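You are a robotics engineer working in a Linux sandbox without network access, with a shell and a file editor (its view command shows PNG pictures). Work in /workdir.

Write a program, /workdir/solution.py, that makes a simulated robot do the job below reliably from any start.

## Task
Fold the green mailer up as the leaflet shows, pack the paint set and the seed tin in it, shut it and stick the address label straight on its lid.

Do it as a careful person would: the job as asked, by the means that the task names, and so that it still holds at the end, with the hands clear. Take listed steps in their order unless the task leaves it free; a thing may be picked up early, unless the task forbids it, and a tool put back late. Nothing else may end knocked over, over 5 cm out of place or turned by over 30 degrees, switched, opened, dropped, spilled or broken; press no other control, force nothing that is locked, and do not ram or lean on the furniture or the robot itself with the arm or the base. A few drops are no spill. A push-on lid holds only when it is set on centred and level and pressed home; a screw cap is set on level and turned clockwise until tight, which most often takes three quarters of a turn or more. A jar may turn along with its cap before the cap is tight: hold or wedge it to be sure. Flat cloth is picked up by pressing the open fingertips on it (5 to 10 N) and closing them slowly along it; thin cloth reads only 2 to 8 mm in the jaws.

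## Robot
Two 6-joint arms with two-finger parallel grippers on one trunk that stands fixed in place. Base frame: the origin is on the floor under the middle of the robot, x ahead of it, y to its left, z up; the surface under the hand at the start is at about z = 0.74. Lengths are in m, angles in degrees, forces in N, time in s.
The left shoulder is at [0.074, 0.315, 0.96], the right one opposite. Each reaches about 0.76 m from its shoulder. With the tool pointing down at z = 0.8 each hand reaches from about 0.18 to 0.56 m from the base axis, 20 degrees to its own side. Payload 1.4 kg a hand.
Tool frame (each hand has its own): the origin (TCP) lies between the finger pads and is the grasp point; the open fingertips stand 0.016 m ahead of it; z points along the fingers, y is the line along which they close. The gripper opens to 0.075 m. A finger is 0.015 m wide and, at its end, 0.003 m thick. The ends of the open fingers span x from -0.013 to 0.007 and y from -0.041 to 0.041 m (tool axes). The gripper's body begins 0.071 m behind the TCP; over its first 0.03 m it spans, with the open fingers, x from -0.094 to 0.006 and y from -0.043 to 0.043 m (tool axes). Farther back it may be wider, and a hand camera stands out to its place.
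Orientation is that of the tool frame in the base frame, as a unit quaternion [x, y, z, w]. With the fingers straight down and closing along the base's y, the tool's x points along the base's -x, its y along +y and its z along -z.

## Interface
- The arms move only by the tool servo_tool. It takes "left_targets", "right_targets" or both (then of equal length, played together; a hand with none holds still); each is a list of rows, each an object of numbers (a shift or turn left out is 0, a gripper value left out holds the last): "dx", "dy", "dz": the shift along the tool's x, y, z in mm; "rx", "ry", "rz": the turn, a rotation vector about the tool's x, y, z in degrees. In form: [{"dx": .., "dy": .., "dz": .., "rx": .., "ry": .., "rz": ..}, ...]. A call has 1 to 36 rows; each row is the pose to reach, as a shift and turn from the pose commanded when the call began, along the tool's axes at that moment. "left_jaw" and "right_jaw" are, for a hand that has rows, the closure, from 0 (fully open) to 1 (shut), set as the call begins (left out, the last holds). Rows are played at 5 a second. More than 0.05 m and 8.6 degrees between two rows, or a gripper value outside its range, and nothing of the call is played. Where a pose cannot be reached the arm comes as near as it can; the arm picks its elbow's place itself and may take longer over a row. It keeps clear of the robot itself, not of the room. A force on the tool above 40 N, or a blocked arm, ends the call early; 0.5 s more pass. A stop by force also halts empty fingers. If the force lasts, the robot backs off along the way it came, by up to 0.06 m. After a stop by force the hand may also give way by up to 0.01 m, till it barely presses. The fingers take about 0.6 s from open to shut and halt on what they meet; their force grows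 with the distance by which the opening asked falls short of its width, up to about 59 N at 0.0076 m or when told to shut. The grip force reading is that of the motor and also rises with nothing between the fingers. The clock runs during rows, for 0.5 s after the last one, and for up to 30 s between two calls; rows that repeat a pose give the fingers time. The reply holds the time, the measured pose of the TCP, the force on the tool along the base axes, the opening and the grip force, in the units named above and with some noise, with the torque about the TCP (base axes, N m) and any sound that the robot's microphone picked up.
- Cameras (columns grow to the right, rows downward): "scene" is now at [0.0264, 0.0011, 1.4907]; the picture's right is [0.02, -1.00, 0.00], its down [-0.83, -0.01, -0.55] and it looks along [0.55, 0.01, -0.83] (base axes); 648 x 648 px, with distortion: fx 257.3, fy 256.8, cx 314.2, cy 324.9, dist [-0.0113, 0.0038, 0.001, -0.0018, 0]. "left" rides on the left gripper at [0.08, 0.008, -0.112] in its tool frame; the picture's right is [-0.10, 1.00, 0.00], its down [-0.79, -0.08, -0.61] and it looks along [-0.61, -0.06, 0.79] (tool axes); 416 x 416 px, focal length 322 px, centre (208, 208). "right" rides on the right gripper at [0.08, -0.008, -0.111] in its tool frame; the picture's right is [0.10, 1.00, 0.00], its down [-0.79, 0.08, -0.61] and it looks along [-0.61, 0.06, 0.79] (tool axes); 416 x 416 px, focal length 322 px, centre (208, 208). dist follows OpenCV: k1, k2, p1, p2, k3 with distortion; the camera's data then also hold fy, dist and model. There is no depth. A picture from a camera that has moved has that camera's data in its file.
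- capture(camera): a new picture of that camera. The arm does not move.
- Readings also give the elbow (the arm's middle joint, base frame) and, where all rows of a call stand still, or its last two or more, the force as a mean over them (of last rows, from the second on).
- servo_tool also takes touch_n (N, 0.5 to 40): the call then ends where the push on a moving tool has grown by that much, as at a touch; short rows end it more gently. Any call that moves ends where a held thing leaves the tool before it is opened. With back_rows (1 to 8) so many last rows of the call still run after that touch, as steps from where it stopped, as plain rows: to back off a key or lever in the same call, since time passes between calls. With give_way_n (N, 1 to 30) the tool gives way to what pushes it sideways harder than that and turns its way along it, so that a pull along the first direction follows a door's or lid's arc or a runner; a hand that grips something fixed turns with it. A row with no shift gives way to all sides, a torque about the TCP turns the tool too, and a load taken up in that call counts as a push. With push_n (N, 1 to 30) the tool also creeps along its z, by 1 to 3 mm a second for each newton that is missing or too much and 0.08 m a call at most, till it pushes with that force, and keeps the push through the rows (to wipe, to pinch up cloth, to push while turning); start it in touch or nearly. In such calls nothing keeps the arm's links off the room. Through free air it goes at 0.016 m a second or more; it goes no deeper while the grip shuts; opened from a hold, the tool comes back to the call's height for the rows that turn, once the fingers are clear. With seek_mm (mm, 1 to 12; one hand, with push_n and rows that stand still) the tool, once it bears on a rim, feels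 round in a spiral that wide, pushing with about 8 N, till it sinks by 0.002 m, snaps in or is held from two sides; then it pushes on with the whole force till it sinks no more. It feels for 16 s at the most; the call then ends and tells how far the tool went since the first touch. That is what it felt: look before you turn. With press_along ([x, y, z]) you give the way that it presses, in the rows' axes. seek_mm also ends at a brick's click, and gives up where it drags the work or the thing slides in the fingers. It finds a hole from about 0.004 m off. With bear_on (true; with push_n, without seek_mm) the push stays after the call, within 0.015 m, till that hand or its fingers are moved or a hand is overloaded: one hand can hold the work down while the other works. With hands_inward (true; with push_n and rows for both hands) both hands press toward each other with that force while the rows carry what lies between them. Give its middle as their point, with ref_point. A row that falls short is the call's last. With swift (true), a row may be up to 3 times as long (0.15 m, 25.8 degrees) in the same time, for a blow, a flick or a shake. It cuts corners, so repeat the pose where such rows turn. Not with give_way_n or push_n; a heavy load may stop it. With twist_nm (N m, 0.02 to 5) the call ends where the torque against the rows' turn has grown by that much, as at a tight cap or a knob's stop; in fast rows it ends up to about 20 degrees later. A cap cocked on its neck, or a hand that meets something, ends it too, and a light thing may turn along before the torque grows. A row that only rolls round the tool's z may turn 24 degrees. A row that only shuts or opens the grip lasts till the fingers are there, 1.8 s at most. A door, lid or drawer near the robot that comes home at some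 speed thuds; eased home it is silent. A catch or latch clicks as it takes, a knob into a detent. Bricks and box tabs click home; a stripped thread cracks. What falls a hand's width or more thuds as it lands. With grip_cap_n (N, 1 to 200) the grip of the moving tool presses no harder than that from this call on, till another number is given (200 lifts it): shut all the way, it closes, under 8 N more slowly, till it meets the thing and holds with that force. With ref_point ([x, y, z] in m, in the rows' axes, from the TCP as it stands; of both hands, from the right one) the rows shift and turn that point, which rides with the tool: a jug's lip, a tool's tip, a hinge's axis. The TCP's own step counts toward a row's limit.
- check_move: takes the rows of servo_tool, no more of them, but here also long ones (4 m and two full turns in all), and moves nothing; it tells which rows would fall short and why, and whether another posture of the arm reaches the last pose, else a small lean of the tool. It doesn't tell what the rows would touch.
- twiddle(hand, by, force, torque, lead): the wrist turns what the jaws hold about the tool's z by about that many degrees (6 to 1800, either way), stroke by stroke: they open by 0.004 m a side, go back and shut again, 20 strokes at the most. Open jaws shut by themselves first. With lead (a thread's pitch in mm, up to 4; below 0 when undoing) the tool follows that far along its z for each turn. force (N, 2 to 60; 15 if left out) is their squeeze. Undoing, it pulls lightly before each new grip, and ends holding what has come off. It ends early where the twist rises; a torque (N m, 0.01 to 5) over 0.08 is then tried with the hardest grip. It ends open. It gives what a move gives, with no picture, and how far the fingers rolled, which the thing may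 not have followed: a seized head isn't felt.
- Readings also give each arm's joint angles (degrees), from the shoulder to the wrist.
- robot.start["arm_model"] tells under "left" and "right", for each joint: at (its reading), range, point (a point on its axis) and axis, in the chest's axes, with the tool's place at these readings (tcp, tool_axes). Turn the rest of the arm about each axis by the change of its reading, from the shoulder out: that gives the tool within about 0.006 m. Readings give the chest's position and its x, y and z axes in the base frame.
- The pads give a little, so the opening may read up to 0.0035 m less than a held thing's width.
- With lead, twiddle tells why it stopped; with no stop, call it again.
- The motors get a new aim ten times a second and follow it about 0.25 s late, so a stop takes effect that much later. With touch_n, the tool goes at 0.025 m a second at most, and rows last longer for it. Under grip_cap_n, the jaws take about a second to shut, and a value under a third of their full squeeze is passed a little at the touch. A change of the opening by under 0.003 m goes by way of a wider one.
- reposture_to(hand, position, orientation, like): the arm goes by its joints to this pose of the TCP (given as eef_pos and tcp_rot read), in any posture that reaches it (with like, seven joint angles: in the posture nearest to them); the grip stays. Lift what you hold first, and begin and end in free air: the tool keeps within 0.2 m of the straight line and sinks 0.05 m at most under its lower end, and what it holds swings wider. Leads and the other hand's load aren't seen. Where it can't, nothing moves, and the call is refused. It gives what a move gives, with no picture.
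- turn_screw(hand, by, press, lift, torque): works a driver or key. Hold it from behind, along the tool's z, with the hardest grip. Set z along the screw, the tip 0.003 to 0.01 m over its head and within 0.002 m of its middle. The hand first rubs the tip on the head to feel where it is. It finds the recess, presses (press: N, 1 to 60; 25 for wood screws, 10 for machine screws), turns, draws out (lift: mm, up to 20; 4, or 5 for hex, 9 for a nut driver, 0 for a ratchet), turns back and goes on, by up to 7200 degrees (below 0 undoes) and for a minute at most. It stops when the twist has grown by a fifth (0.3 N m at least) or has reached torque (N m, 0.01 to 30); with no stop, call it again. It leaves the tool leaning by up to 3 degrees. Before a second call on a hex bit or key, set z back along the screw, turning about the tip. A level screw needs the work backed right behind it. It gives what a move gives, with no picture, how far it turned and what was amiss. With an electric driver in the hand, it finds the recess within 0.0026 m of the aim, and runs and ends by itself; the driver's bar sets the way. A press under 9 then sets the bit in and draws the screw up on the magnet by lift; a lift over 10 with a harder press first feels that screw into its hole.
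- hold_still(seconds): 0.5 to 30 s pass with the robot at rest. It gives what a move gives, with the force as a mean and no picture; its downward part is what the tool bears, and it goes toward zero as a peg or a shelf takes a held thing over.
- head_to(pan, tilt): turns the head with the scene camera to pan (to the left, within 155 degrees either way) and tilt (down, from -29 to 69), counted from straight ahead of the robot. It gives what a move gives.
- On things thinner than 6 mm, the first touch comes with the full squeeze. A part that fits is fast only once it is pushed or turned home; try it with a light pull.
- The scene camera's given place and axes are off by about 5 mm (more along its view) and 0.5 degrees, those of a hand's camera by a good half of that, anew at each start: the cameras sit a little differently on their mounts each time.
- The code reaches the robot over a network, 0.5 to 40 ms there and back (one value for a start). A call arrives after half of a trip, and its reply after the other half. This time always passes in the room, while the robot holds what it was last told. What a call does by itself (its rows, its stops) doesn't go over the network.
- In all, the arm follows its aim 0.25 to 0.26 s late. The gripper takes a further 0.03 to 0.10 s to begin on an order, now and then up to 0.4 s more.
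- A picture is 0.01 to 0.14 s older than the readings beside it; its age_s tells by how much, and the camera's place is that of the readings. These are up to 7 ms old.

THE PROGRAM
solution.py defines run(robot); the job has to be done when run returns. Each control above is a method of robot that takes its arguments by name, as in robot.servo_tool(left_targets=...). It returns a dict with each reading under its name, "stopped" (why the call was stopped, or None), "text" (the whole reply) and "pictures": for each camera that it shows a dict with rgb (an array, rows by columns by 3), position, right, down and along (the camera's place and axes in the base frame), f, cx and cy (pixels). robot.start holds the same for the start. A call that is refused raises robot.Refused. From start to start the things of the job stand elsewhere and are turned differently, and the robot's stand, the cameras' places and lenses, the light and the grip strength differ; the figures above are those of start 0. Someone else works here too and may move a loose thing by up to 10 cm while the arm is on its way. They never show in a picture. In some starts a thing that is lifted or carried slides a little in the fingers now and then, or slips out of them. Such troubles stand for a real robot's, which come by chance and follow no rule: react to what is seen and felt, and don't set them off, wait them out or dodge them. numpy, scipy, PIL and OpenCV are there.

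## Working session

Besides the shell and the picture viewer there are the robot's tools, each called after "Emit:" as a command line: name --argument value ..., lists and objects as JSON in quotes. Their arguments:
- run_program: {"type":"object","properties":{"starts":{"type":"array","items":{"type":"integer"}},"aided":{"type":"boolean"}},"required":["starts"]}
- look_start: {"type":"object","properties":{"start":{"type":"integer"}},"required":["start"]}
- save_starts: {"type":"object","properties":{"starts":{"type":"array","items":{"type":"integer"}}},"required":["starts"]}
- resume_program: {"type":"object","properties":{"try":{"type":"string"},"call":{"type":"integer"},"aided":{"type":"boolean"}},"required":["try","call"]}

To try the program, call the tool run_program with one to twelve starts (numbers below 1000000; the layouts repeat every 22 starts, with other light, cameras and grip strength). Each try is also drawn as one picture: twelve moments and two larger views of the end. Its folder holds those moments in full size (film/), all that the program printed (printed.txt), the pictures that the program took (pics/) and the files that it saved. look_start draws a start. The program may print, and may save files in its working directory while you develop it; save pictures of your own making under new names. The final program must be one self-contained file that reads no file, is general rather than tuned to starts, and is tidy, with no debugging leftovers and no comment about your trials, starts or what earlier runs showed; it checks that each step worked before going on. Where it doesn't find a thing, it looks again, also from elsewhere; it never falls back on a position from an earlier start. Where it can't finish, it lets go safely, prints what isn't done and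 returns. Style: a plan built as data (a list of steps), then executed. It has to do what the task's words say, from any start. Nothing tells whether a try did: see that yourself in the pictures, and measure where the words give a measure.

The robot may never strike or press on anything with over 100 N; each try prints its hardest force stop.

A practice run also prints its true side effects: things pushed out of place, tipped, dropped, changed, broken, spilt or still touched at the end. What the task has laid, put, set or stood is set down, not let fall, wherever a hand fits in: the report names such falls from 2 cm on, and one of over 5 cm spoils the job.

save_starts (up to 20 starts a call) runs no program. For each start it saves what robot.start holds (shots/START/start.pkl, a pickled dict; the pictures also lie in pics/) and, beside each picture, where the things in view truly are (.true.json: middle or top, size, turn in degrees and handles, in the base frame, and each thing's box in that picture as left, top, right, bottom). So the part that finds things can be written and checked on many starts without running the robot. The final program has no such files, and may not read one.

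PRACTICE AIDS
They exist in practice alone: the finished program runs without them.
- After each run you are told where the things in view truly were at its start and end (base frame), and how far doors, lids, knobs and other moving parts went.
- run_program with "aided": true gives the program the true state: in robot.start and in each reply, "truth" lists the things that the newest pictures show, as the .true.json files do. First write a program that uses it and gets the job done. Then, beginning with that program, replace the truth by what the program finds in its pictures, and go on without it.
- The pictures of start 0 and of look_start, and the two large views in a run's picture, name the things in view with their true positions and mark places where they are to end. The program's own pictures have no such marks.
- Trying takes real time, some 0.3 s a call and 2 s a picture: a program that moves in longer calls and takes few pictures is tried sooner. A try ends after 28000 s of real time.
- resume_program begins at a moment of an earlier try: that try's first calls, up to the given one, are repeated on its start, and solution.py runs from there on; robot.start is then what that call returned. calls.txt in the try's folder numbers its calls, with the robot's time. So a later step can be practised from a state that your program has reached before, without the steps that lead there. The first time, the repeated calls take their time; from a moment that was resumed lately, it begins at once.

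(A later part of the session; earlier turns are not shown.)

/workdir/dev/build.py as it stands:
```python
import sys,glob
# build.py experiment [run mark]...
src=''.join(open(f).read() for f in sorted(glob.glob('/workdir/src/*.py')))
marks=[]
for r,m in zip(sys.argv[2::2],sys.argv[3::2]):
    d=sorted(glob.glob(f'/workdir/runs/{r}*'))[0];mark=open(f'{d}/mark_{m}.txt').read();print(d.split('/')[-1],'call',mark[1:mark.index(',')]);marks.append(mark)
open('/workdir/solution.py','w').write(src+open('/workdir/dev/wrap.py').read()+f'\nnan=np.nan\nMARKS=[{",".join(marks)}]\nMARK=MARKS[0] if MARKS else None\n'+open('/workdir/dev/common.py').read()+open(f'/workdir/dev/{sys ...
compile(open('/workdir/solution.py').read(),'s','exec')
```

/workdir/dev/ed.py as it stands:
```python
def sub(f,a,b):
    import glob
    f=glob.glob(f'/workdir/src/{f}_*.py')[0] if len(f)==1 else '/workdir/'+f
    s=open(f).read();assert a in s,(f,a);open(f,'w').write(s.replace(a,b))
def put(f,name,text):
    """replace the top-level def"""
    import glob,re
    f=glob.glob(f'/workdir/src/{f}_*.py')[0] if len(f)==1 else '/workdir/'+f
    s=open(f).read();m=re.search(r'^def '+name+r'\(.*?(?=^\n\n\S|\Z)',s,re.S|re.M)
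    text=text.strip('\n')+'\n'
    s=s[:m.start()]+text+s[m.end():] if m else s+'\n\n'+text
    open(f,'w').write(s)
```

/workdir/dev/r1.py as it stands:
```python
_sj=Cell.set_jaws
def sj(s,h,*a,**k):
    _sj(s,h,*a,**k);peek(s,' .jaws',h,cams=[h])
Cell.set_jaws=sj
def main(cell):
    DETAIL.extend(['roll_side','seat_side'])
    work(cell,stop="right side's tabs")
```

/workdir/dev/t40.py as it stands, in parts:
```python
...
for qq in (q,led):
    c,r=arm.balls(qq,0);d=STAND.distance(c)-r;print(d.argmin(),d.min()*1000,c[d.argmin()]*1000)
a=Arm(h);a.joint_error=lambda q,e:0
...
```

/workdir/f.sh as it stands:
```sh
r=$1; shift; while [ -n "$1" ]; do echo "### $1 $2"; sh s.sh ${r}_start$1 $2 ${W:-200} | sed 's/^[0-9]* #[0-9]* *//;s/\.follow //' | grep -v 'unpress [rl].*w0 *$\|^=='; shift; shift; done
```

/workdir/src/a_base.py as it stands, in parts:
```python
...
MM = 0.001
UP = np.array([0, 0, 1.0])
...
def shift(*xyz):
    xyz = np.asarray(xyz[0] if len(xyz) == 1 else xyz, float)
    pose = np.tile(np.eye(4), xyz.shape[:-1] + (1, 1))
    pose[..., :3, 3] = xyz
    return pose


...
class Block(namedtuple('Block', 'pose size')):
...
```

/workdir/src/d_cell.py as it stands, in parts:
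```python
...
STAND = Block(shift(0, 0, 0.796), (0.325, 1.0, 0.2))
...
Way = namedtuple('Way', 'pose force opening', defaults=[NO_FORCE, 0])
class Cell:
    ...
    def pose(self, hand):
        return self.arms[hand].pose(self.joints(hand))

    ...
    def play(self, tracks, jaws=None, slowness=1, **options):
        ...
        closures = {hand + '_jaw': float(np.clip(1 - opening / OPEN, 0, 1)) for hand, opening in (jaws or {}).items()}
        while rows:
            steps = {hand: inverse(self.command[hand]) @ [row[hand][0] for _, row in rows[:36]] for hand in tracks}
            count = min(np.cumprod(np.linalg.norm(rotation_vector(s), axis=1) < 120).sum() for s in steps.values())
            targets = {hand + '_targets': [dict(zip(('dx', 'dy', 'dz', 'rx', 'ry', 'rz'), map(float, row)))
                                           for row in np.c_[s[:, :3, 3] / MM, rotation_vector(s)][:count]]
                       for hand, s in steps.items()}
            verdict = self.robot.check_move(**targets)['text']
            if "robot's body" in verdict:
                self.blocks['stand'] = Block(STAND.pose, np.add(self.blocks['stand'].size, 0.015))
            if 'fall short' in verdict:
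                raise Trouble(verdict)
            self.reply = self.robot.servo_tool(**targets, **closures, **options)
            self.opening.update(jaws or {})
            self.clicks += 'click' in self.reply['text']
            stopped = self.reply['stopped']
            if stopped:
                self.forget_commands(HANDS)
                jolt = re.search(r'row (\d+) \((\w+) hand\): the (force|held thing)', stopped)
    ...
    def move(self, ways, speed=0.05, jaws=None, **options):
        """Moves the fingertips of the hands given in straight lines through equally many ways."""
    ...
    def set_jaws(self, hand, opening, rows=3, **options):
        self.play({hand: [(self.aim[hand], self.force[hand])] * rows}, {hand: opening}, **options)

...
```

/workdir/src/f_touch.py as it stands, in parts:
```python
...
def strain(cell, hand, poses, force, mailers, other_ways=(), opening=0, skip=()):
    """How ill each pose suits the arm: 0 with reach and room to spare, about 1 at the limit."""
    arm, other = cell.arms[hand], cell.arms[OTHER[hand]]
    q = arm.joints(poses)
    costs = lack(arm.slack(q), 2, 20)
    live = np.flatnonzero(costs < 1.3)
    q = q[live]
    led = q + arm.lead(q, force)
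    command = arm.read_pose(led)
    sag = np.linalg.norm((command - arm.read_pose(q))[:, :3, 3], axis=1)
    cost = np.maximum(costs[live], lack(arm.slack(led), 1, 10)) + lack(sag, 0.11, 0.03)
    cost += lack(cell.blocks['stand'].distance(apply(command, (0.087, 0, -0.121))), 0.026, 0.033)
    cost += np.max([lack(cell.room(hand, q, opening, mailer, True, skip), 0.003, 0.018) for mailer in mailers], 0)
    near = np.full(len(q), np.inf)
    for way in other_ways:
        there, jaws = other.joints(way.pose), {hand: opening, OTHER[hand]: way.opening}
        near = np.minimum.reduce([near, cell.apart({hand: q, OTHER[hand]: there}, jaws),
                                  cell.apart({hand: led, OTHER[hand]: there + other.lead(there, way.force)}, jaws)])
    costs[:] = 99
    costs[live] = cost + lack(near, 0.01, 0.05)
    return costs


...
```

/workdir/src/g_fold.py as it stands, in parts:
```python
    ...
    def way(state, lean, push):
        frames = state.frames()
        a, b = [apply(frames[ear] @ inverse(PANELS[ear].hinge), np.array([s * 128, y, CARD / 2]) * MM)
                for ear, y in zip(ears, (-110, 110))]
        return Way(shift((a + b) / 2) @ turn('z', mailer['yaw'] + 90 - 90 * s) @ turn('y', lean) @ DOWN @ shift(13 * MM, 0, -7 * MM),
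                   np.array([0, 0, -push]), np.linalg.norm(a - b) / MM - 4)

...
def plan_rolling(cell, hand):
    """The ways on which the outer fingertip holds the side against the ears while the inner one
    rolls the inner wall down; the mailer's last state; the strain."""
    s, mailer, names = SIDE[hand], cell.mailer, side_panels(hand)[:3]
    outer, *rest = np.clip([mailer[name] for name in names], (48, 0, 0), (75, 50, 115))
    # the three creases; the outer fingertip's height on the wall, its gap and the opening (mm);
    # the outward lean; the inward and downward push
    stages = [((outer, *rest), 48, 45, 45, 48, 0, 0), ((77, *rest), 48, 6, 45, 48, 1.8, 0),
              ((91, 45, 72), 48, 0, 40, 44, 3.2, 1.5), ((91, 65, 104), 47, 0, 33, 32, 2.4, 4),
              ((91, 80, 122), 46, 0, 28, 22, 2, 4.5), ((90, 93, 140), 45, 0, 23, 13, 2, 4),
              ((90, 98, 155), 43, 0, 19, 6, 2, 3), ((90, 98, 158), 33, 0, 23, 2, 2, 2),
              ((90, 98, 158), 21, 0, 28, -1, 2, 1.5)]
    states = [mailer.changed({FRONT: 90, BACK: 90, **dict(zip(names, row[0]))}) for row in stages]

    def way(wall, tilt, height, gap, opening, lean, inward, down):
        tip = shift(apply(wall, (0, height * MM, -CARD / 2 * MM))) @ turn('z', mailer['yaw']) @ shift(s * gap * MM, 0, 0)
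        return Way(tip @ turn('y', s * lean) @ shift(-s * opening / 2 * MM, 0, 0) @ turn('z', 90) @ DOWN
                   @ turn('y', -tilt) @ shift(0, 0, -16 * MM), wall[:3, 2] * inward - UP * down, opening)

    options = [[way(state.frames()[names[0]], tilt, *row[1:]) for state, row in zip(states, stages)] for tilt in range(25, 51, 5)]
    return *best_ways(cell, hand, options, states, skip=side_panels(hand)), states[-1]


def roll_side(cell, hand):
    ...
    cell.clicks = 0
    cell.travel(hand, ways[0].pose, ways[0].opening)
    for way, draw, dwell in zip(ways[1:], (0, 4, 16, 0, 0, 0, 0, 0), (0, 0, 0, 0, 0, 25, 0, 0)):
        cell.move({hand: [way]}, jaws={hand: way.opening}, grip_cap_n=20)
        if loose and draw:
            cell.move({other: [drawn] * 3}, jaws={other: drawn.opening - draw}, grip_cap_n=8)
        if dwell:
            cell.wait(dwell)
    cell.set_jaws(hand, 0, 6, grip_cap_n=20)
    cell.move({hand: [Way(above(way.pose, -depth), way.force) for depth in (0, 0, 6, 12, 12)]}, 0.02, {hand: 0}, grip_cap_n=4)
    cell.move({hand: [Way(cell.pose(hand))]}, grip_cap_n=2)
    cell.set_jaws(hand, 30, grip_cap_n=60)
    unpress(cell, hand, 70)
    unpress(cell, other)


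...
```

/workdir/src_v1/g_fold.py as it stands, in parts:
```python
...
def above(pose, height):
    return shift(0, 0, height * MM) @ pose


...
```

Emit:
resume_program --try "078_start21" --call 726 --aided true

```text
start 21: the program ran to its end; ended at 1522 s after 281 calls; force stops 0; side effects: none; picture: runs/079_start21/film.png
truly, at the start (base frame, m): green mailer middle [0.428, 0.055, 0.741], turned -104.0 degrees; paint set middle [0.639, 0.312, 0.758], turned 2.0 degrees; green mailer inside top [0.432, 0.054, 0.743], turned -104.0 degrees; seed tin middle [0.642, 0.222, 0.758], turned 2.0 degrees; address label middle [0.459, -0.394, 0.815], turned -72.0 degrees; green mailer right front ear middle [0.316, -0.035, 0.741], turned to -0.0 degrees (shut 90.0, open 0.0); green mailer right wall top middle [0.39, -0.1, 0.741], turned to 0.0 degrees (shut 90.0, open 0.0); green mailer right inner wall middle [0.381, -0.133, 0.741], turned to 0.0 degrees (shut 90.0, open 0.0); green mailer right outer wall middle [0.398, -0.066, 0.741], turned to -0.0 degrees (shut 90.0, open 0.0); green mailer front wall middle [0.343, 0.076, 0.741], turned to 0.0 degrees (shut 90.0, open 0.0); green mailer right back ear middle [0.485, -0.077, 0.741], turned to 0.0 degrees (shut 90.0, open 0.0); green mailer back wall middle [0.514, 0.034, 0.741], turned to -0.0 degrees (shut 90.0, open 0.0); green mailer left front ear middle [0.372, 0.188, 0.741], turned to -0.0 degrees (shut 90.0, open 0.0); green mailer left inner wall middle [0.475, 0.244, 0.741], turned to 0.0 degrees (shut 90.0, open 0.0); green mailer right lid wing middle [0.572, -0.089, 0.741], turned to 0.0 degrees (shut 90.0, open 0.0); green mailer left wall top middle [0.466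, 0.211, 0.741], turned to 0.0 degrees (shut 90.0, open 0.0)
truly, at the end (base frame, m): green mailer middle [0.41, -0.081, 0.741], turned -94.0 degrees; paint set middle [0.639, 0.312, 0.758], turned 2.0 degrees; green mailer inside top [0.414, -0.081, 0.743], turned -94.0 degrees; seed tin middle [0.642, 0.222, 0.758], turned 2.0 degrees; address label middle [0.459, -0.394, 0.815], turned -72.0 degrees; label feeder middle [0.502, -0.38, 0.777], turned -72.0 degrees; green mailer right inner wall middle [0.399, -0.273, 0.752], turned to 17.0 degrees (shut 90.0, open 0.0); green mailer right wall top middle [0.401, -0.241, 0.742], turned to -0.1 degrees (shut 90.0, open 0.0)
truly, parts that move: green mailer right front ear turns from 90 (shut) to 0 (open) degrees: -0 at the start, -9.9 to 141.2 on the way, 84.2 at the end; green mailer right wall top turns from 90 (shut) to 0 (open) degrees: 0 at the start, -3.3 to 15 on the way, -0.1 at the end; green mailer right inner wall turns from 90 (shut) to 0 (open) degrees: 0 at the start, -0.4 to 38.6 on the way, 17 at the end; green mailer right outer wall turns from 90 (shut) to 0 (open) degrees: -0 at the start, -0.4 to 2.7 on the way, 0.8 at the end; green mailer front wall turns from 90 (shut) to 0 (open) degrees: 0 at the start, 0 to 139.7 on the way, 83.6 at the end; green mailer right back ear turns from 90 (shut) to 0 (open) degrees: 0 at the start, -8.3 to 144.5 on the way, 85.8 at the end; green mailer back wall turns from 90 (shut) to 0 (open) degrees: -0 at the start, -0 to 140.1 on the way, 82.1 at the end; green mailer left front ear turns from 90 (shut) to 0 (open) degrees: -0 at the start, -9.9 to 145.1 on the way, 86.6 at the end
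```

Emit:
resume_program --try "078_start10" --call 632 --aided true

```text
start 10: the program ran to its end; ended at 1369 s after 291 calls; force stops 0; side effects: none; picture: runs/080_start10/film.png
truly, at the start (base frame, m): green mailer middle [0.39, -0.076, 0.741], turned -81.0 degrees; paint set middle [0.596, 0.186, 0.758], turned -95.0 degrees; green mailer inside top [0.394, -0.076, 0.743], turned -81.0 degrees; seed tin middle [0.507, 0.194, 0.758], turned -95.0 degrees; address label middle [0.379, -0.408, 0.815], turned -80.0 degrees; green mailer right front ear middle [0.322, -0.203, 0.741], turned to -0.0 degrees (shut 90.0, open 0.0); green mailer right outer wall middle [0.409, -0.2, 0.741], turned to -0.0 degrees (shut 90.0, open 0.0); green mailer right wall top middle [0.415, -0.234, 0.741], turned to 0.0 degrees (shut 90.0, open 0.0); green mailer right inner wall middle [0.42, -0.268, 0.741], turned to 0.0 degrees (shut 90.0, open 0.0); green mailer front wall middle [0.304, -0.09, 0.741], turned to 0.0 degrees (shut 90.0, open 0.0); green mailer right back ear middle [0.493, -0.177, 0.741], turned to 0.0 degrees (shut 90.0, open 0.0); label feeder middle [0.424, -0.4, 0.777], turned -80.0 degrees; green mailer back wall middle [0.477, -0.063, 0.741], turned to -0.0 degrees (shut 90.0, open 0.0); green mailer left front ear middle [0.287, 0.024, 0.741], turned to -0.0 degrees (shut 90.0, open 0.0); green mailer right lid wing middle [0.579, -0.154, 0.741], turned to 0.0 degrees (shut 90.0, open 0.0); green mailer left outer wall middle [0.371, 0.047, 0.741], turned to -0.0 degrees (shut 90.0, open 0.0)
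truly, at the end (base frame, m): green mailer middle [0.398, -0.06, 0.741], turned -84.0 degrees; paint set middle [0.596, 0.186, 0.758], turned -95.0 degrees; green mailer inside top [0.402, -0.059, 0.743], turned -84.0 degrees; seed tin middle [0.507, 0.194, 0.758], turned -95.0 degrees; address label middle [0.379, -0.408, 0.815], turned -80.0 degrees; label feeder middle [0.424, -0.4, 0.777], turned -80.0 degrees; green mailer right inner wall middle [0.419, -0.251, 0.753], turned to 11.9 degrees (shut 90.0, open 0.0)
truly, parts that move: green mailer right front ear turns from 90 (shut) to 0 (open) degrees: -0 at the start, -11.2 to 150.1 on the way, 89.8 at the end; green mailer right outer wall turns from 90 (shut) to 0 (open) degrees: -0 at the start, -0.1 to 3.8 on the way, 0.8 at the end; green mailer right wall top turns from 90 (shut) to 0 (open) degrees: 0 at the start, -0.6 to 19 on the way, 6.3 at the end; green mailer right inner wall turns from 90 (shut) to 0 (open) degrees: 0 at the start, -0.4 to 28.5 on the way, 11.9 at the end; green mailer front wall turns from 90 (shut) to 0 (open) degrees: 0 at the start, 0 to 140.3 on the way, 84 at the end; green mailer right back ear turns from 90 (shut) to 0 (open) degrees: 0 at the start, -10.3 to 144.8 on the way, 86.5 at the end; green mailer back wall turns from 90 (shut) to 0 (open) degrees: -0 at the start, -0 to 141.1 on the way, 82.9 at the end; green mailer left front ear turns from 90 (shut) to 0 (open) degrees: -0 at the start, -11.2 to 141.6 on the way, 84.4 at the end
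```

```bash
cd /workdir; ls -ld --time-style=full-iso runs/079* runs/080* runs/079*/out.txt runs/080*/out.txt; for r in 079 080; do cat runs/$r*/out.txt | sed 's/^[0-9]* #[0-9]* *//;s/\.roll_side //' | grep -v 'follow\|unpress [rl].*w0 *$\|  way\|hold' | cut -c1-190 | head -48; done
```

```text
drwxr-xr-x 4 agent agent 4096 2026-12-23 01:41:50.911460937 +0000 runs/079_start21
-rw-r--r-- 1 agent agent 6847 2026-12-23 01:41:04.151458965 +0000 runs/079_start21/out.txt
drwxr-xr-x 4 agent agent 4096 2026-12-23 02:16:09.275547756 +0000 runs/080_start10
-rw-r--r-- 1 agent agent 7031 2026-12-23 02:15:06.667545115 +0000 runs/080_start10/out.txt
== 1217s #726 roll_side left 
  strain 0.3 
r[80,-2,65] e[0,-4,-1] F[-0.1,0.5,-5.9] w59 x=408 y=-52 yaw=-93 F=79 B=76 Li=55 Rfe=85 Rbe=88 Ri=17
l[-89,0,77] e[8,2,11] F[1.3,0.8,-1.0] w44 Lfe=88 Lbe=88 Lo=86 Lt=36 Li=59 Lw=27
l[-79,-1,66] e[1,0,1] F[3.8,0.2,-1.9] w42 Lfe=106 Lbe=102 Lo=93 Lt=47 Li=74 Rfe=87 Rbe=89
r[81,-1,59] e[1,-1,0] F[-0.5,0.2,-7.7] w33 y=-57 Lfe=92 Lbe=91 Lo=90 Lt=51 Li=81 Rfe=91 Rbe=92
l[-76,-5,59] e[4,-3,0] F[1.6,-0.6,-3.7] w37 Lfe=90 Lt=68 Li=101
r[82,-1,54] e[2,-1,-5] F[0.1,-0.1,-6.5] w18 y=-59 Lt=70 Li=107 Rfe=92
l[-78,-5,54] e[4,-3,0] F[1.9,0.7,-5.2] w28 Lt=87 Li=125 Rbe=93
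l[-78,-5,51] e[6,-3,0] F[1.4,0.5,-4.6] w23 Lt=99 Li=140
l[-78,-4,49] e[7,-3,2] F[1.9,1.9,-5.1] w20 Li=151
.wait l[-78,-4,49] e[7,-3,2] F[1.9,1.9,-5.1] w19 r[82,-1,54] e[2,-1,-5] F[0.3,-0.1,-6.4] w18 F=90
l[-76,-1,40] e[7,0,4] F[1.8,1.2,-3.8] w23 Li=155 Rfe=94
l[-73,0,30] e[8,2,6] F[2.0,1.5,-3.9] w28 
.jaws l[-74,0,29] e[6,2,6] F[2.1,1.4,-4.0] w23 Lt=94 Li=160 Rbe=96
l[-73,4,28] e[8,5,16] F[3.3,5.0,-9.2] w24 y=-61 Rfe=96
l[-74,5,30] e[-1,1,2] F[0.4,0.3,-1.0] w24 Rbe=97
.jaws l[-72,5,30] e[1,2,2] F[0.3,0.5,-0.9] w30 Lt=93 Li=154
.unpress l[-72,3,99] e[1,-1,1] F[-0.2,0.3,-0.5] w30 Lfe=88 Lo=70 Lt=62 Li=100
.unpress r[79,0,85] e[-1,0,1] F[0.1,0.2,0.1] w19 F=84 Lfe=87 Lo=53 Lt=59 Li=96 Rfe=84 Rbe=86
  seen x=409 y=-61 yaw=-93 F=84 B=81 tuck=5 Lfe=84 Lbe=86 Lo=52 Lt=80 Li=101 Lw=26 Rfe=84 Rbe=84 Ri=15 | Lt+21
  seen Lfe=88 Lt=32 | Lt-27
  FAILED
== 1286s #792 roll_side left RETRY
  strain 0.3 
r[81,-2,62] e[0,-3,-1] F[-0.4,0.8,-5.9] w48 B=82 Rfe=86 Rbe=87
l[-90,-1,73] e[7,0,7] F[-0.1,-1.2,0.6] w45 Lfe=88 Lo=83
l[-80,-4,61] e[0,-3,-3] F[4.0,1.0,-2.0] w40 y=-63 Lfe=90 Lo=90 Rfe=89 Rbe=90
r[80,-1,57] e[0,-1,-2] F[0.3,-0.1,-7.1] w31 y=-65 F=90 Rfe=91 Rbe=91
l[-78,-9,52] e[3,-7,-6] F[0.9,-0.6,-2.0] w32 y=-67 Lt=78 Li=122 Rfe=93
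r[82,-2,54] e[2,-2,-5] F[0.6,-0.5,-6.4] w18 
l[-78,-11,46] e[3,-9,-8] F[0.4,-0.5,-2.6] w28 Lo=88 Lt=90 Li=139
l[-79,-11,43] e[5,-10,-8] F[0.5,-0.3,-2.1] w23 Lt=96 Li=152
l[-79,-11,40] e[6,-10,-6] F[0.9,0.6,-2.1] w23 Li=156
.wait l[-79,-11,40] e[6,-9,-7] F[0.9,0.6,-2.1] w19 r[82,-2,54] e[1,-2,-5] F[0.7,-0.6,-6.3] w17 B=87 Lt=98 Li=160
l[-77,-7,35] e[6,-6,-2] F[1.6,1.7,-2.9] w23 Lt=96 Rbe=93
l[-73,-4,26] e[7,-2,2] F[1.6,1.4,-2.9] w28 Lo=90 Lt=99
.jaws l[-74,-2,25] e[6,-1,2] F[1.7,1.1,-2.2] w23 Lt=91
l[-73,2,24] e[8,3,13] F[2.7,3.6,-7.4] w24 x=410 y=-70 Rfe=96 Rbe=96
l[-74,3,26] e[-1,1,2] F[0.3,0.2,-0.8] w24 
.jaws l[-71,3,27] e[1,1,2] F[0.1,0.2,-1.2] w30 
.unpress l[-72,2,95] e[1,1,1] F[0.1,0.3,-0.4] w29 Lfe=88 Lo=67 Lt=61 Li=102
.unpress r[79,0,85] e[-1,0,1] F[0.6,-0.5,0.3] w18 F=84 Lo=53 Lt=59 Li=100 Rfe=84 Rbe=86
  seen y=-70 Lbe=91 Lt=80 | Lt+21
  seen Lbe=85 Lt=32 | Lt-27
  FAILED
== 1360s #858 roll_side left RETRY
  strain 0.3 
== 1062s #632 roll_side left 
  strain 0.7 
r[79,2,66] e[0,1,-1] F[0.3,-0.0,-5.0] w65 x=397 y=-39 yaw=-85 F=77 B=74 Li=45 Lw=30 Rfe=89 Rbe=86 Rt=6 Ri=18
l[-89,0,77] e[9,1,11] F[1.0,0.4,-0.7] w45 Lfe=89 Lbe=89 Lo=88 Lt=38 Li=47
l[-77,-2,68] e[4,-1,4] F[3.5,0.7,-2.2] w42 Lfe=107 Lbe=103 Lo=94 Lt=50 Li=64
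r[79,1,61] e[1,1,1] F[-0.3,-0.3,-7.7] w40 y=-41 Lfe=101 Lbe=95 Lo=91 Lt=55 Li=70 Rfe=94 Rbe=90
l[-76,-6,58] e[4,-4,0] F[2.2,0.9,-4.2] w33 y=-43 Lfe=90 Lbe=90 Lt=83 Li=102
r[80,1,54] e[1,0,-6] F[0.8,-0.7,-5.9] w16 
l[-77,-6,54] e[5,-5,0] F[2.1,1.5,-5.8] w27 Lt=99 Li=121
   stop 1083.2 stopped in row 2 (left hand): the held thing left the tool; the commanded pose is now the  ['perform', 'roll_side']
l[-77,-6,52] e[7,-5,1] F[1.6,1.8,-5.0] w23 Li=139 Rfe=89 Rbe=86
   stop 1086.7 stopped in row 2 (left hand): the held thing left the tool; the commanded pose is now the  ['perform', 'roll_side']
l[-76,-4,49] e[9,-3,3] F[0.8,1.1,-3.4] w19 y=-45 Li=152 Rfe=87
.wait l[-76,-4,49] e[10,-3,3] F[1.0,1.2,-3.6] w19 r[82,1,53] e[4,1,-6] F[-0.4,-0.4,-5.9] w16 F=91
l[-74,-3,39] e[9,-1,3] F[1.3,1.0,-2.8] w22 Li=158
l[-71,-1,29] e[10,0,6] F[1.1,0.9,-3.0] w28 Li=155
.jaws l[-73,-1,28] e[8,1,4] F[1.6,1.0,-3.0] w24 Lt=96 Li=160
l[-73,0,27] e[8,1,15] F[3.6,5.4,-9.6] w24 
l[-73,0,28] e[0,1,2] F[0.2,0.2,-0.8] w24 
.jaws l[-71,0,29] e[2,1,2] F[-0.5,-0.2,-0.5] w30 Lo=89 Li=154
.unpress l[-73,-2,95] e[1,-2,-1] F[-0.7,0.3,1.2] w29 Lbe=88 Lo=75 Lt=62 Li=99 Lw=27
.unpress r[79,-3,80] e[1,-3,-4] F[0.2,0.5,1.4] w17 F=84 Lfe=84 Lbe=86 Lo=55 Lt=59 Li=95
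  seen x=395 y=-44 yaw=-84 F=85 B=82 tuck=4 Lfe=92 Lbe=89 Lo=53 Lt=80 Li=96 Lw=26 Rfe=85 Rbe=83 Ri=16 | Lfe+8 Lt+21 Rt-6
  seen Lfe=81 Lbe=83 Lt=32 | Lt-27 Rt-6
  FAILED
== 1137s #708 roll_side left RETRY
  strain 0.6 
r[80,2,62] e[2,0,-1] F[-0.5,0.1,-5.9] w46 F=86 B=82 Rfe=89
l[-92,1,75] e[6,2,10] F[2.7,1.5,-1.3] w45 Lfe=88 Lo=81
l[-81,-4,63] e[0,-2,-2] F[4.2,0.8,-2.5] w40 Lfe=90 Lo=90
r[81,2,57] e[3,2,-2] F[-0.8,-0.2,-7.5] w29 y=-47 yaw=-83 F=91 Lo=89 Rfe=91 Rbe=87
l[-80,-8,53] e[0,-6,-5] F[1.5,0.2,-2.8] w32 Lt=78 Li=120
r[81,0,55] e[2,0,-5] F[-0.2,-0.3,-6.7] w18 Lo=87 Li=123 Rfe=93
l[-81,-10,48] e[0,-8,-6] F[1.1,0.5,-3.5] w27 Lt=81 Li=140
l[-80,-9,46] e[4,-8,-4] F[1.2,1.0,-3.3] w26 Lo=88 Lt=86 Li=144
l[-82,-9,43] e[4,-7,-4] F[1.1,0.7,-2.3] w19 Lt=94 Li=160
.wait l[-82,-9,43] e[4,-7,-4] F[1.1,0.8,-2.3] w19 r[81,0,54] e[2,0,-5] F[-0.2,-0.3,-6.7] w17 B=86 Lt=95
l[-79,-6,36] e[5,-5,-1] F[1.9,1.4,-2.7] w23 
l[-75,-3,26] e[5,-2,2] F[1.8,1.0,-3.0] w28 Lo=90
.jaws l[-76,-3,25] e[5,-2,2] F[2.0,0.9,-2.8] w24 y=-49 Lt=92 Rfe=94
l[-76,-2,24] e[5,0,13] F[4.0,4.7,-9.4] w24 
l[-77,-1,26] e[-1,1,2] F[0.4,0.3,-1.2] w24 
.jaws l[-75,-2,26] e[1,0,1] F[-0.0,0.2,-0.6] w31 
.unpress l[-76,-3,95] e[1,-1,1] F[0.0,0.5,-0.6] w30 Lfe=88 Lo=56 Lt=59 Li=99
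.unpress r[78,0,84] e[0,0,0] F[0.0,0.2,0.1] w18 Lfe=84 Rfe=90
  seen y=-49 Lfe=87 Lbe=88 Lt=80 Li=99 | Lt+21
  seen Lfe=82 Lbe=84 Lt=32 Rfe=90 Rbe=87 Ri=19 | Lt-27
  FAILED
```

```bash
cd /workdir && python3 - <<'E'
import sys;sys.path.insert(0,'dev')
from ed import *
G='src/g_fold.py'
sub(G,"""    cell.set_jaws(hand, 0, 6, grip_cap_n=20)
    cell.move({hand: [Way(above(way.pose, -depth), way.force) for depth in (0, 0, 6, 12, 12)]}, 0.02, {hand: 0}, grip_cap_n=4)
    cell.move({hand: [Way(cell.pose(hand))]}, grip_cap_n=2)
""","""    squeezing = shift(cell.mailer.pose[:3, 0] * s * 9 * MM) @ cell.pose(hand)
    cell.move({hand: [squeezing] * 6}, jaws={hand: 0}, grip_cap_n=60)
    cell.set_jaws(hand, 0, 4, grip_cap_n=7)
    cell.move({hand: [Way(squeezing, -14 * UP), Way(above(squeezing, -10), -16 * UP)]}, speed=0.015)
    cell.move({hand: [Way(cell.pose(hand), -5 * UP)]}, jaws={hand: 0}, grip_cap_n=3)
    cell.move({hand: [cell.pose(hand)]})
""")
sub(G,"((90, 98, 158), 33, 0, 23, 2, 2, 2),\n              ((90, 98, 158), 21, 0, 28, -1, 2, 1.5)]","((90, 98, 158), 34, 0, 23, 2, 1.5, 2),\n              ((90, 98, 158), 24, 0, 28, -1, 1, 1.5)]")
E
sed -i 's/^    work(cell/    Foreman.TRIES=1\n    work(cell/' dev/r1.py
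cat > r.sh <<'E'
cat $(ls -d runs/* | tail -1)/out.txt | sed 's/^[0-9]* #[0-9]* *//;s/\.roll_side //' | grep -v 'follow\|unpress [rl].*w0 *$\|  way\|hold' | cut -c1-190 | head -${1:-60}
E
python3 dev/build.py r1 078_start10 632;  OMP_NUM_THREADS=1 timeout 15 python3 dev/fake.py >/dev/null 2>&1; sed -n 14,22p tmp/out.txt
```

```text
078_start10 call 632
45 #673  .roll_side l[-77,-7,21] e[4,-5,-6] F[0.1,-0.2,0.4] w28 
47 #676  .roll_side l[-87,-6,22] e[0,1,2] F[0.1,0.3,-0.6] w0 
48 #679  .jaws l[-87,-6,22] e[0,1,2] F[0.1,0.3,-0.6] w0 
51 #682  .roll_side l[-149,-70,-45] e[-63,-63,-56] F[0.1,-0.7,2.1] w0 
54 #685  .roll_side l[-162,-84,-56] e[-12,-14,-11] F[0.3,-0.4,2.0] w0 
55 #688  .roll_side l[-166,-87,-58] e[-4,-2,-2] F[0.3,-0.4,2.0] w0 
56 #691  .jaws l[-166,-87,-58] e[-4,-2,-2] F[0.3,-0.4,2.0] w30 
58 #694  .unpress l[-161,-83,17] e[2,1,2] F[-0.1,0.5,-1.6] w30 
60 #697  .unpress r[78,2,87] e[-1,1,3] F[0.0,0.1,-0.2] w17 
```

Emit:
resume_program --try "078_start10" --call 632 --aided true

```text
start 10: the program ran to its end; ended at 1159 s after 94 calls; force stops 0; side effects: none; picture: runs/081_start10/film.png
truly, at the start (base frame, m): green mailer middle [0.39, -0.076, 0.741], turned -81.0 degrees; paint set middle [0.596, 0.186, 0.758], turned -95.0 degrees; green mailer inside top [0.394, -0.076, 0.743], turned -81.0 degrees; seed tin middle [0.507, 0.194, 0.758], turned -95.0 degrees; address label middle [0.379, -0.408, 0.815], turned -80.0 degrees; green mailer right front ear middle [0.322, -0.203, 0.741], turned to -0.0 degrees (shut 90.0, open 0.0); green mailer right outer wall middle [0.409, -0.2, 0.741], turned to -0.0 degrees (shut 90.0, open 0.0); green mailer right wall top middle [0.415, -0.234, 0.741], turned to 0.0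 degrees (shut 90.0, open 0.0); green mailer right inner wall middle [0.42, -0.268, 0.741], turned to 0.0 degrees (shut 90.0, open 0.0); green mailer front wall middle [0.304, -0.09, 0.741], turned to 0.0 degrees (shut 90.0, open 0.0); green mailer right back ear middle [0.493, -0.177, 0.741], turned to 0.0 degrees (shut 90.0, open 0.0); label feeder middle [0.424, -0.4, 0.777], turned -80.0 degrees; green mailer back wall middle [0.477, -0.063, 0.741], turned to -0.0 degrees (shut 90.0, open 0.0); green mailer left front ear middle [0.287, 0.024, 0.741], turned to -0.0 degrees (shut 90.0, open 0.0); green mailer right lid wing middle [0.579, -0.154, 0.741], turned to 0.0 degrees (shut 90.0, open 0.0); green mailer left outer wall middle [0.371, 0.047, 0.741], turned to -0.0 degrees (shut 90.0, open 0.0)
truly, at the end (base frame, m): green mailer middle [0.392, -0.06, 0.741], turned -81.0 degrees; paint set middle [0.596, 0.186, 0.758], turned -95.0 degrees; green mailer inside top [0.396, -0.059, 0.743], turned -81.0 degrees; seed tin middle [0.507, 0.194, 0.758], turned -95.0 degrees; address label middle [0.379, -0.408, 0.815], turned -80.0 degrees; label feeder middle [0.424, -0.4, 0.777], turned -80.0 degrees; green mailer right inner wall middle [0.424, -0.25, 0.752], turned to 11.9 degrees (shut 90.0, open 0.0)
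truly, parts that move: green mailer right front ear turns from 90 (shut) to 0 (open) degrees: -0 at the start, -0 to 98 on the way, 89.7 at the end; green mailer right outer wall turns from 90 (shut) to 0 (open) degrees: -0 at the start, -0 to 4.2 on the way, 0.3 at the end; green mailer right wall top turns from 90 (shut) to 0 (open) degrees: 0 at the start, 0 to 6.3 on the way, 6.3 at the end; green mailer right inner wall turns from 90 (shut) to 0 (open) degrees: 0 at the start, 0 to 12 on the way, 11.9 at the end; green mailer front wall turns from 90 (shut) to 0 (open) degrees: 0 at the start, 0 to 90.9 on the way, 83.1 at the end; green mailer right back ear turns from 90 (shut) to 0 (open) degrees: 0 at the start, 0 to 91.5 on the way, 84.7 at the end; green mailer back wall turns from 90 (shut) to 0 (open) degrees: -0 at the start, -0 to 90.8 on the way, 82.3 at the end; green mailer left front ear turns from 90 (shut) to 0 (open) degrees: -0 at the start, -0 to 106 on the way, 84.5 at the end
```

```bash
cd /workdir; sh r.sh | tail -n +11
```

```text
l[-75,-8,50] e[9,-6,0] F[0.3,1.0,-3.8] w23 F=90 Li=142 Rfe=89 Rbe=86
   stop 1087.7 stopped in row 2 (left hand): the held thing left the tool; the commanded pose is now the  ['perform', 'roll_side']
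l[-75,-7,47] e[11,-5,0] F[0.4,1.0,-3.0] w19 y=-48 Li=156 Rbe=84
.wait l[-75,-7,47] e[11,-5,0] F[0.3,0.8,-2.7] w19 r[82,-1,53] e[4,-1,-6] F[-0.7,0.2,-6.0] w16 
l[-73,-4,40] e[10,-3,3] F[0.1,0.9,-2.7] w23 Lo=89
l[-70,-3,29] e[11,-2,3] F[-0.3,0.7,-2.3] w28 Lbe=90
l[-78,-2,31] e[2,2,3] F[-0.7,-0.5,0.3] w9 Lt=70 Li=180 Rbe=85
.jaws l[-77,-2,31] e[2,2,3] F[-0.7,-0.4,0.2] w10 
While trying to roll the left side in: left hand would fall short: row 8, 9, 10, 11, 12 (row 8: the arm would meet the robot's body; short by 0.004 m and 1.0 degrees; no clear posture reache
  at perform roll_side move_ move play
.let_go l[-72,-1,33] e[5,1,2] F[-1.3,-0.6,0.9] w24 Li=160
.let_go l[-72,-21,73] e[2,-2,-3] F[-1.3,-0.8,1.7] w25 x=391 yaw=-82 tilt=4 B=91 Lo=86 Lt=63 Li=136 Rfe=91 Ro=4
.let_go r[80,-1,61] e[-2,0,8] F[-0.5,0.8,-1.6] w31 tilt=1 B=83 Lt=59 Li=119 Ro=1
.let_go r[98,-3,100] e[0,-2,-4] F[1.0,-0.3,2.4] w31 y=-59 F=83 Lfe=87 Lo=77 Lt=57 Li=115
  seen x=390 y=-60 yaw=-81 F=83 B=82 tuck=3 Lfe=101 Lbe=30 Lo=52 Lt=80 Li=115 Lw=34 Rfe=87 Rbe=83 Ro=3 Ri=13 | Lfe+17 Ri-5 Lt+24 Lbe-55
  seen Lfe=89 Lbe=81 Lt=32 | Lt-24
  FAILED
GAVE UP roll the left side in
.let_go l[-221,17,225] e[1,-1,0] F[-0.5,0.4,0.1] w40 y=-61 Lfe=84 Lbe=85 Lo=55 Li=113
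.let_go r[148,-67,236] e[0,0,0] F[0.1,-0.0,0.0] w46 
```

```bash
cd /workdir && python3 - <<'E'
import sys;sys.path.insert(0,'dev')
from ed import *
G='src/g_fold.py'
sub(G,"""    cell.set_jaws(hand, 0, 4, grip_cap_n=7)
    cell.move({hand: [Way(squeezing, -14 * UP), Way(above(squeezing, -10), -16 * UP)]}, speed=0.015)
    cell.move({hand: [Way(cell.pose(hand), -5 * UP)]}, jaws={hand: 0}, grip_cap_n=3)
    cell.move({hand: [cell.pose(hand)]})
""","""    cell.set_jaws(hand, 0, 5, grip_cap_n=3)
    cell.move({hand: [Way(above(squeezing, -6), -7 * UP)] * 4})
    cell.move({hand: [cell.pose(hand)]})
""")
sub('d',"""            if "robot's body" in verdict:
                self.blocks['stand'] = Block(STAND.pose, np.add(self.blocks['stand'].size, 0.015))
""","")
sub('f',"cell.blocks['stand'].distance","STAND.distance")
E
python3 dev/build.py r1 078_start10 632;  OMP_NUM_THREADS=1 timeout 10 python3 dev/fake.py >/dev/null 2>&1; sed -n 14,20p tmp/out.txt
```

```text
078_start10 call 632
45 #673  .roll_side l[-77,-7,21] e[4,-5,-6] F[0.1,-0.2,0.4] w28 
47 #676  .roll_side l[-87,-6,22] e[0,1,2] F[0.1,0.3,-0.6] w0 
48 #679  .jaws l[-87,-6,22] e[0,1,2] F[0.1,0.3,-0.6] w0 
50 #682  .roll_side l[-115,-35,-15] e[-29,-28,-30] F[-0.0,-0.7,1.8] w0 
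52 #685  .roll_side l[-119,-37,-18] e[-4,-2,-3] F[0.0,-0.7,1.8] w0 
53 #688  .jaws l[-119,-37,-18] e[-4,-2,-3] F[0.0,-0.7,1.8] w30 
55 #691  .unpress l[-114,-34,58] e[1,1,3] F[0.1,0.6,-1.2] w30 
```

Emit:
resume_program --try "078_start10" --call 632 --aided true

```text
start 10: the program ran to its end; ended at 1124 s after 76 calls; force stops 0; side effects: none; picture: runs/082_start10/film.png
truly, at the start (base frame, m): green mailer middle [0.39, -0.076, 0.741], turned -81.0 degrees; paint set middle [0.596, 0.186, 0.758], turned -95.0 degrees; green mailer inside top [0.394, -0.076, 0.743], turned -81.0 degrees; seed tin middle [0.507, 0.194, 0.758], turned -95.0 degrees; address label middle [0.379, -0.408, 0.815], turned -80.0 degrees; green mailer right front ear middle [0.322, -0.203, 0.741], turned to -0.0 degrees (shut 90.0, open 0.0); green mailer right outer wall middle [0.409, -0.2, 0.741], turned to -0.0 degrees (shut 90.0, open 0.0); green mailer right wall top middle [0.415, -0.234, 0.741], turned to 0.0 degrees (shut 90.0, open 0.0); green mailer right inner wall middle [0.42, -0.268, 0.741], turned to 0.0 degrees (shut 90.0, open 0.0); green mailer front wall middle [0.304, -0.09, 0.741], turned to 0.0 degrees (shut 90.0, open 0.0); green mailer right back ear middle [0.493, -0.177, 0.741], turned to 0.0 degrees (shut 90.0, open 0.0); label feeder middle [0.424, -0.4, 0.777], turned -80.0 degrees; green mailer back wall middle [0.477, -0.063, 0.741], turned to -0.0 degrees (shut 90.0, open 0.0); green mailer left front ear middle [0.287, 0.024, 0.741], turned to -0.0 degrees (shut 90.0, open 0.0); green mailer right lid wing middle [0.579, -0.154, 0.741], turned to 0.0 degrees (shut 90.0, open 0.0); green mailer left outer wall middle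 [0.371, 0.047, 0.741], turned to -0.0 degrees (shut 90.0, open 0.0)
truly, at the end (base frame, m): green mailer middle [0.396, -0.05, 0.741], turned -82.0 degrees; paint set middle [0.596, 0.186, 0.758], turned -95.0 degrees; green mailer inside top [0.4, -0.05, 0.743], turned -82.0 degrees; seed tin middle [0.507, 0.194, 0.758], turned -95.0 degrees; address label middle [0.379, -0.408, 0.815], turned -80.0 degrees; label feeder middle [0.424, -0.4, 0.777], turned -80.0 degrees; green mailer right inner wall middle [0.422, -0.241, 0.752], turned to 11.9 degrees (shut 90.0, open 0.0)
truly, parts that move: green mailer right front ear turns from 90 (shut) to 0 (open) degrees: -0 at the start, -0 to 99.3 on the way, 87.6 at the end; green mailer right outer wall turns from 90 (shut) to 0 (open) degrees: -0 at the start, -0 to 0.6 on the way, 0.1 at the end; green mailer right wall top turns from 90 (shut) to 0 (open) degrees: 0 at the start, 0 to 6.3 on the way, 6.3 at the end; green mailer right inner wall turns from 90 (shut) to 0 (open) degrees: 0 at the start, 0 to 12 on the way, 11.9 at the end; green mailer front wall turns from 90 (shut) to 0 (open) degrees: 0 at the start, 0 to 87.2 on the way, 78.3 at the end; green mailer right back ear turns from 90 (shut) to 0 (open) degrees: 0 at the start, 0 to 91.9 on the way, 86.2 at the end; green mailer back wall turns from 90 (shut) to 0 (open) degrees: -0 at the start, -0 to 84.5 on the way, 77.1 at the end; green mailer left front ear turns from 90 (shut) to 0 (open) degrees: -0 at the start, -0 to 105.3 on the way, 84.4 at the end
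```

```bash
cd /workdir; sh r.sh 90 | tail -n +15 | cut -c1-150
```

```text
  at perform roll_side move_ move play play play
.let_go l[-72,-2,53] e[4,2,3] F[-0.3,-0.2,-0.7] w34 y=-48 F=86 Lo=87 Lt=88 Li=129 Rfe=87 Rbe=85
.let_go l[-76,-21,96] e[-1,-1,1] F[0.2,0.5,-0.7] w34 x=395 y=-51 yaw=-82 B=84 Lfe=84 Lbe=86 Lo=61 Lt=61 Li=92
.let_go r[81,6,62] e[0,2,4] F[-0.9,0.4,-1.2] w33 B=77 Rfe=88
.let_go r[99,3,100] e[1,-2,-5] F[0.4,-0.0,1.6] w33 F=78
  seen x=394 y=-51 yaw=-83 F=79 B=76 tuck=4 Lfe=89 Lbe=103 Lo=53 Lt=80 Li=88 Lw=28 Rfe=85 Rbe=85 Ri=18 | Lbe+17 Lt+23
  seen Lfe=84 Lbe=85 Lt=32 | Lt-25
  FAILED
GAVE UP roll the left side in
.let_go l[-213,5,225] e[0,0,-1] F[0.1,0.4,-0.1] w49 Lo=54 Lt=57 Li=87
.let_go r[159,-69,236] e[0,-1,0] F[-0.2,0.2,-0.3] w48 
```

```bash
cd /workdir && ls runs | tail -5 && ls src dev && wc -l src/*.py && head -c 3000 runs/082*/out.txt
```

```text
078_start7
079_start21
080_start10
081_start10
082_start10
dev:
all.py
build.py
cam.py
common.py
data.py
e1.py
e2.py
e3.py
e4.py
e5.py
e6.py
e7.py
e8.py
e9.py
ed.py
f1.py
f10.py
f11.py
f12.py
f13.py
f14.py
f15.py
f2.py
f3.py
f4.py
f5.py
f6.py
f7.py
f8.py
f9.py
fake.py
flat.py
flat2.py
g7.py
hist.py
last.py
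layouts.py
layouts.txt
lib0.py
lib1.py
model.py
mont.py
r1.py
reach.py
s1.py
s2.py
sim.py
st.py
t1.py
t10.py
t11.py
t2.py
t20.py
t21.py
t22.py
t3.py
t30.py
t4.py
t40.py
t41.py
t5.py
t6.py
t7.py
t8.py
t9.py
vis.py
wrap.py
x16.py

src:
a_base.py
b_sight.py
c_things.py
d_cell.py
e_survey.py
f_touch.py
g_fold.py
g_slide.py
h_pack.py
i_shut.py
j_label.py
k_plan.py
   318 src/a_base.py
   255 src/b_sight.py
   114 src/c_things.py
   264 src/d_cell.py
    62 src/e_survey.py
   208 src/f_touch.py
   217 src/g_fold.py
   161 src/g_slide.py
   150 src/h_pack.py
    89 src/i_shut.py
   121 src/j_label.py
   193 src/k_plan.py
  2152 total
== 1062s #632 roll_side left 
  strain 0.7 
1067 #637  .roll_side r[80,2,66] e[1,1,-1] F[-0.1,0.0,-5.3] w65 x=397 y=-39 yaw=-85 F=78 B=74 Li=45 Lw=30 Rfe=90 Rbe=86 Rt=6 Ri=18
1075 #642  .roll_side l[-90,-2,75] e[8,0,10] F[1.5,0.4,-0.5] w45 Lfe=89 Lbe=89 Lo=89 Lt=37 Li=47
1076 #645  .roll_side l[-76,-2,67] e[4,-1,3] F[2.9,0.1,-1.7] w42 Lfe=105 Lbe=102 Lo=93 Lt=51 Li=65 Rfe=91
1078 #648  .roll_side r[79,2,60] e[1,2,1] F[-0.0,-0.5,-7.4] w39 y=-43 Lfe=94 Lbe=92 Lo=90 Lt=55 Li=70 Rfe=97 Rbe=92
1080 #651  .roll_side l[-75,-5,59] e[5,-4,0] F[1.4,0.1,-3.6] w32 Lfe=90 Lbe=90 Lt=82 Li=101
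1082 #654  .roll_side r[81,1,54] e[3,0,-5] F[-0.3,-0.4,-6.6] w16 y=-46 Lt=93 Li=108 Rfe=98
1084 #657  .roll_side l[-75,-8,53] e[7,-6,0] F[1.3,1.0,-5.1] w31 Lt=98 Li=119
1085 #660  .roll_side l[-76,-7,51] e[8,-6,1] F[1.7,2.0,-5.6] w23 Li=138
   stop 1085.7 stopped in row 2 (left hand): the held thing left the tool; the commanded pose is now the  ['perform', 'roll_side']
   stop 1089.3 stopped in row 4 (left hand): the held thing left the tool; the commanded pose is now the  ['perform', 'roll_side']
   stop 1092.1 stopped in row 3 (left hand): the held thing left the tool; the commanded pose is now the  ['perform', 'roll_side']
While trying to roll the left side in: stopped in row 3 (left hand): the held thing left the tool; the commanded pose is now the measured one
  at perform roll_side move_ move play play play
1093 #673  .let_go l[-72,-2,53] e[4,2,3] F[-0.3,-0.2,-0.7] w34 y=-48 F=86 Lo=87 Lt=88 Li=129 Rfe=87 Rbe=85
1095 #676  .let_go l[-76,-21,96] e[-1,-1,1] F[0.2,0.5,-0.7] w34 x=395 y=-51 yaw=-82 B=84 Lfe=84 Lbe=86 Lo=61 Lt=61 Li=92
1096 #679  .let_go r[81,6,62] e[0,2,4] F[-0.9,0.4,-1.2] w33 B=77 Rfe=88
1097 #682  .let_go r[99,3,100] e[1,-2,-5] F[0.4,-0.0,1.6] w33 F=78
  seen x=394 y=-51 yaw=-83 F=79 B=76 tuck=4 Lfe=89 Lbe=103 Lo=53 Lt=80 Li=88 Lw=28 Rfe=85 Rbe=85 Ri=18 | Lbe+17 Lt+23
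  seen Lfe=84 Lbe=85 Lt=32 | Lt-25
  FAILED
GAVE UP roll the left side in
1114 #694  .let_go l[-213,5,225] e[0,0,-1] F[0.1,0.4,-0.1] w49 Lo=54 Lt=57 Li=87
1114 #697  .let_go r[159,-69,236] e[0,-1,0] F[-0.2,0.2,-0.3] w48 
```

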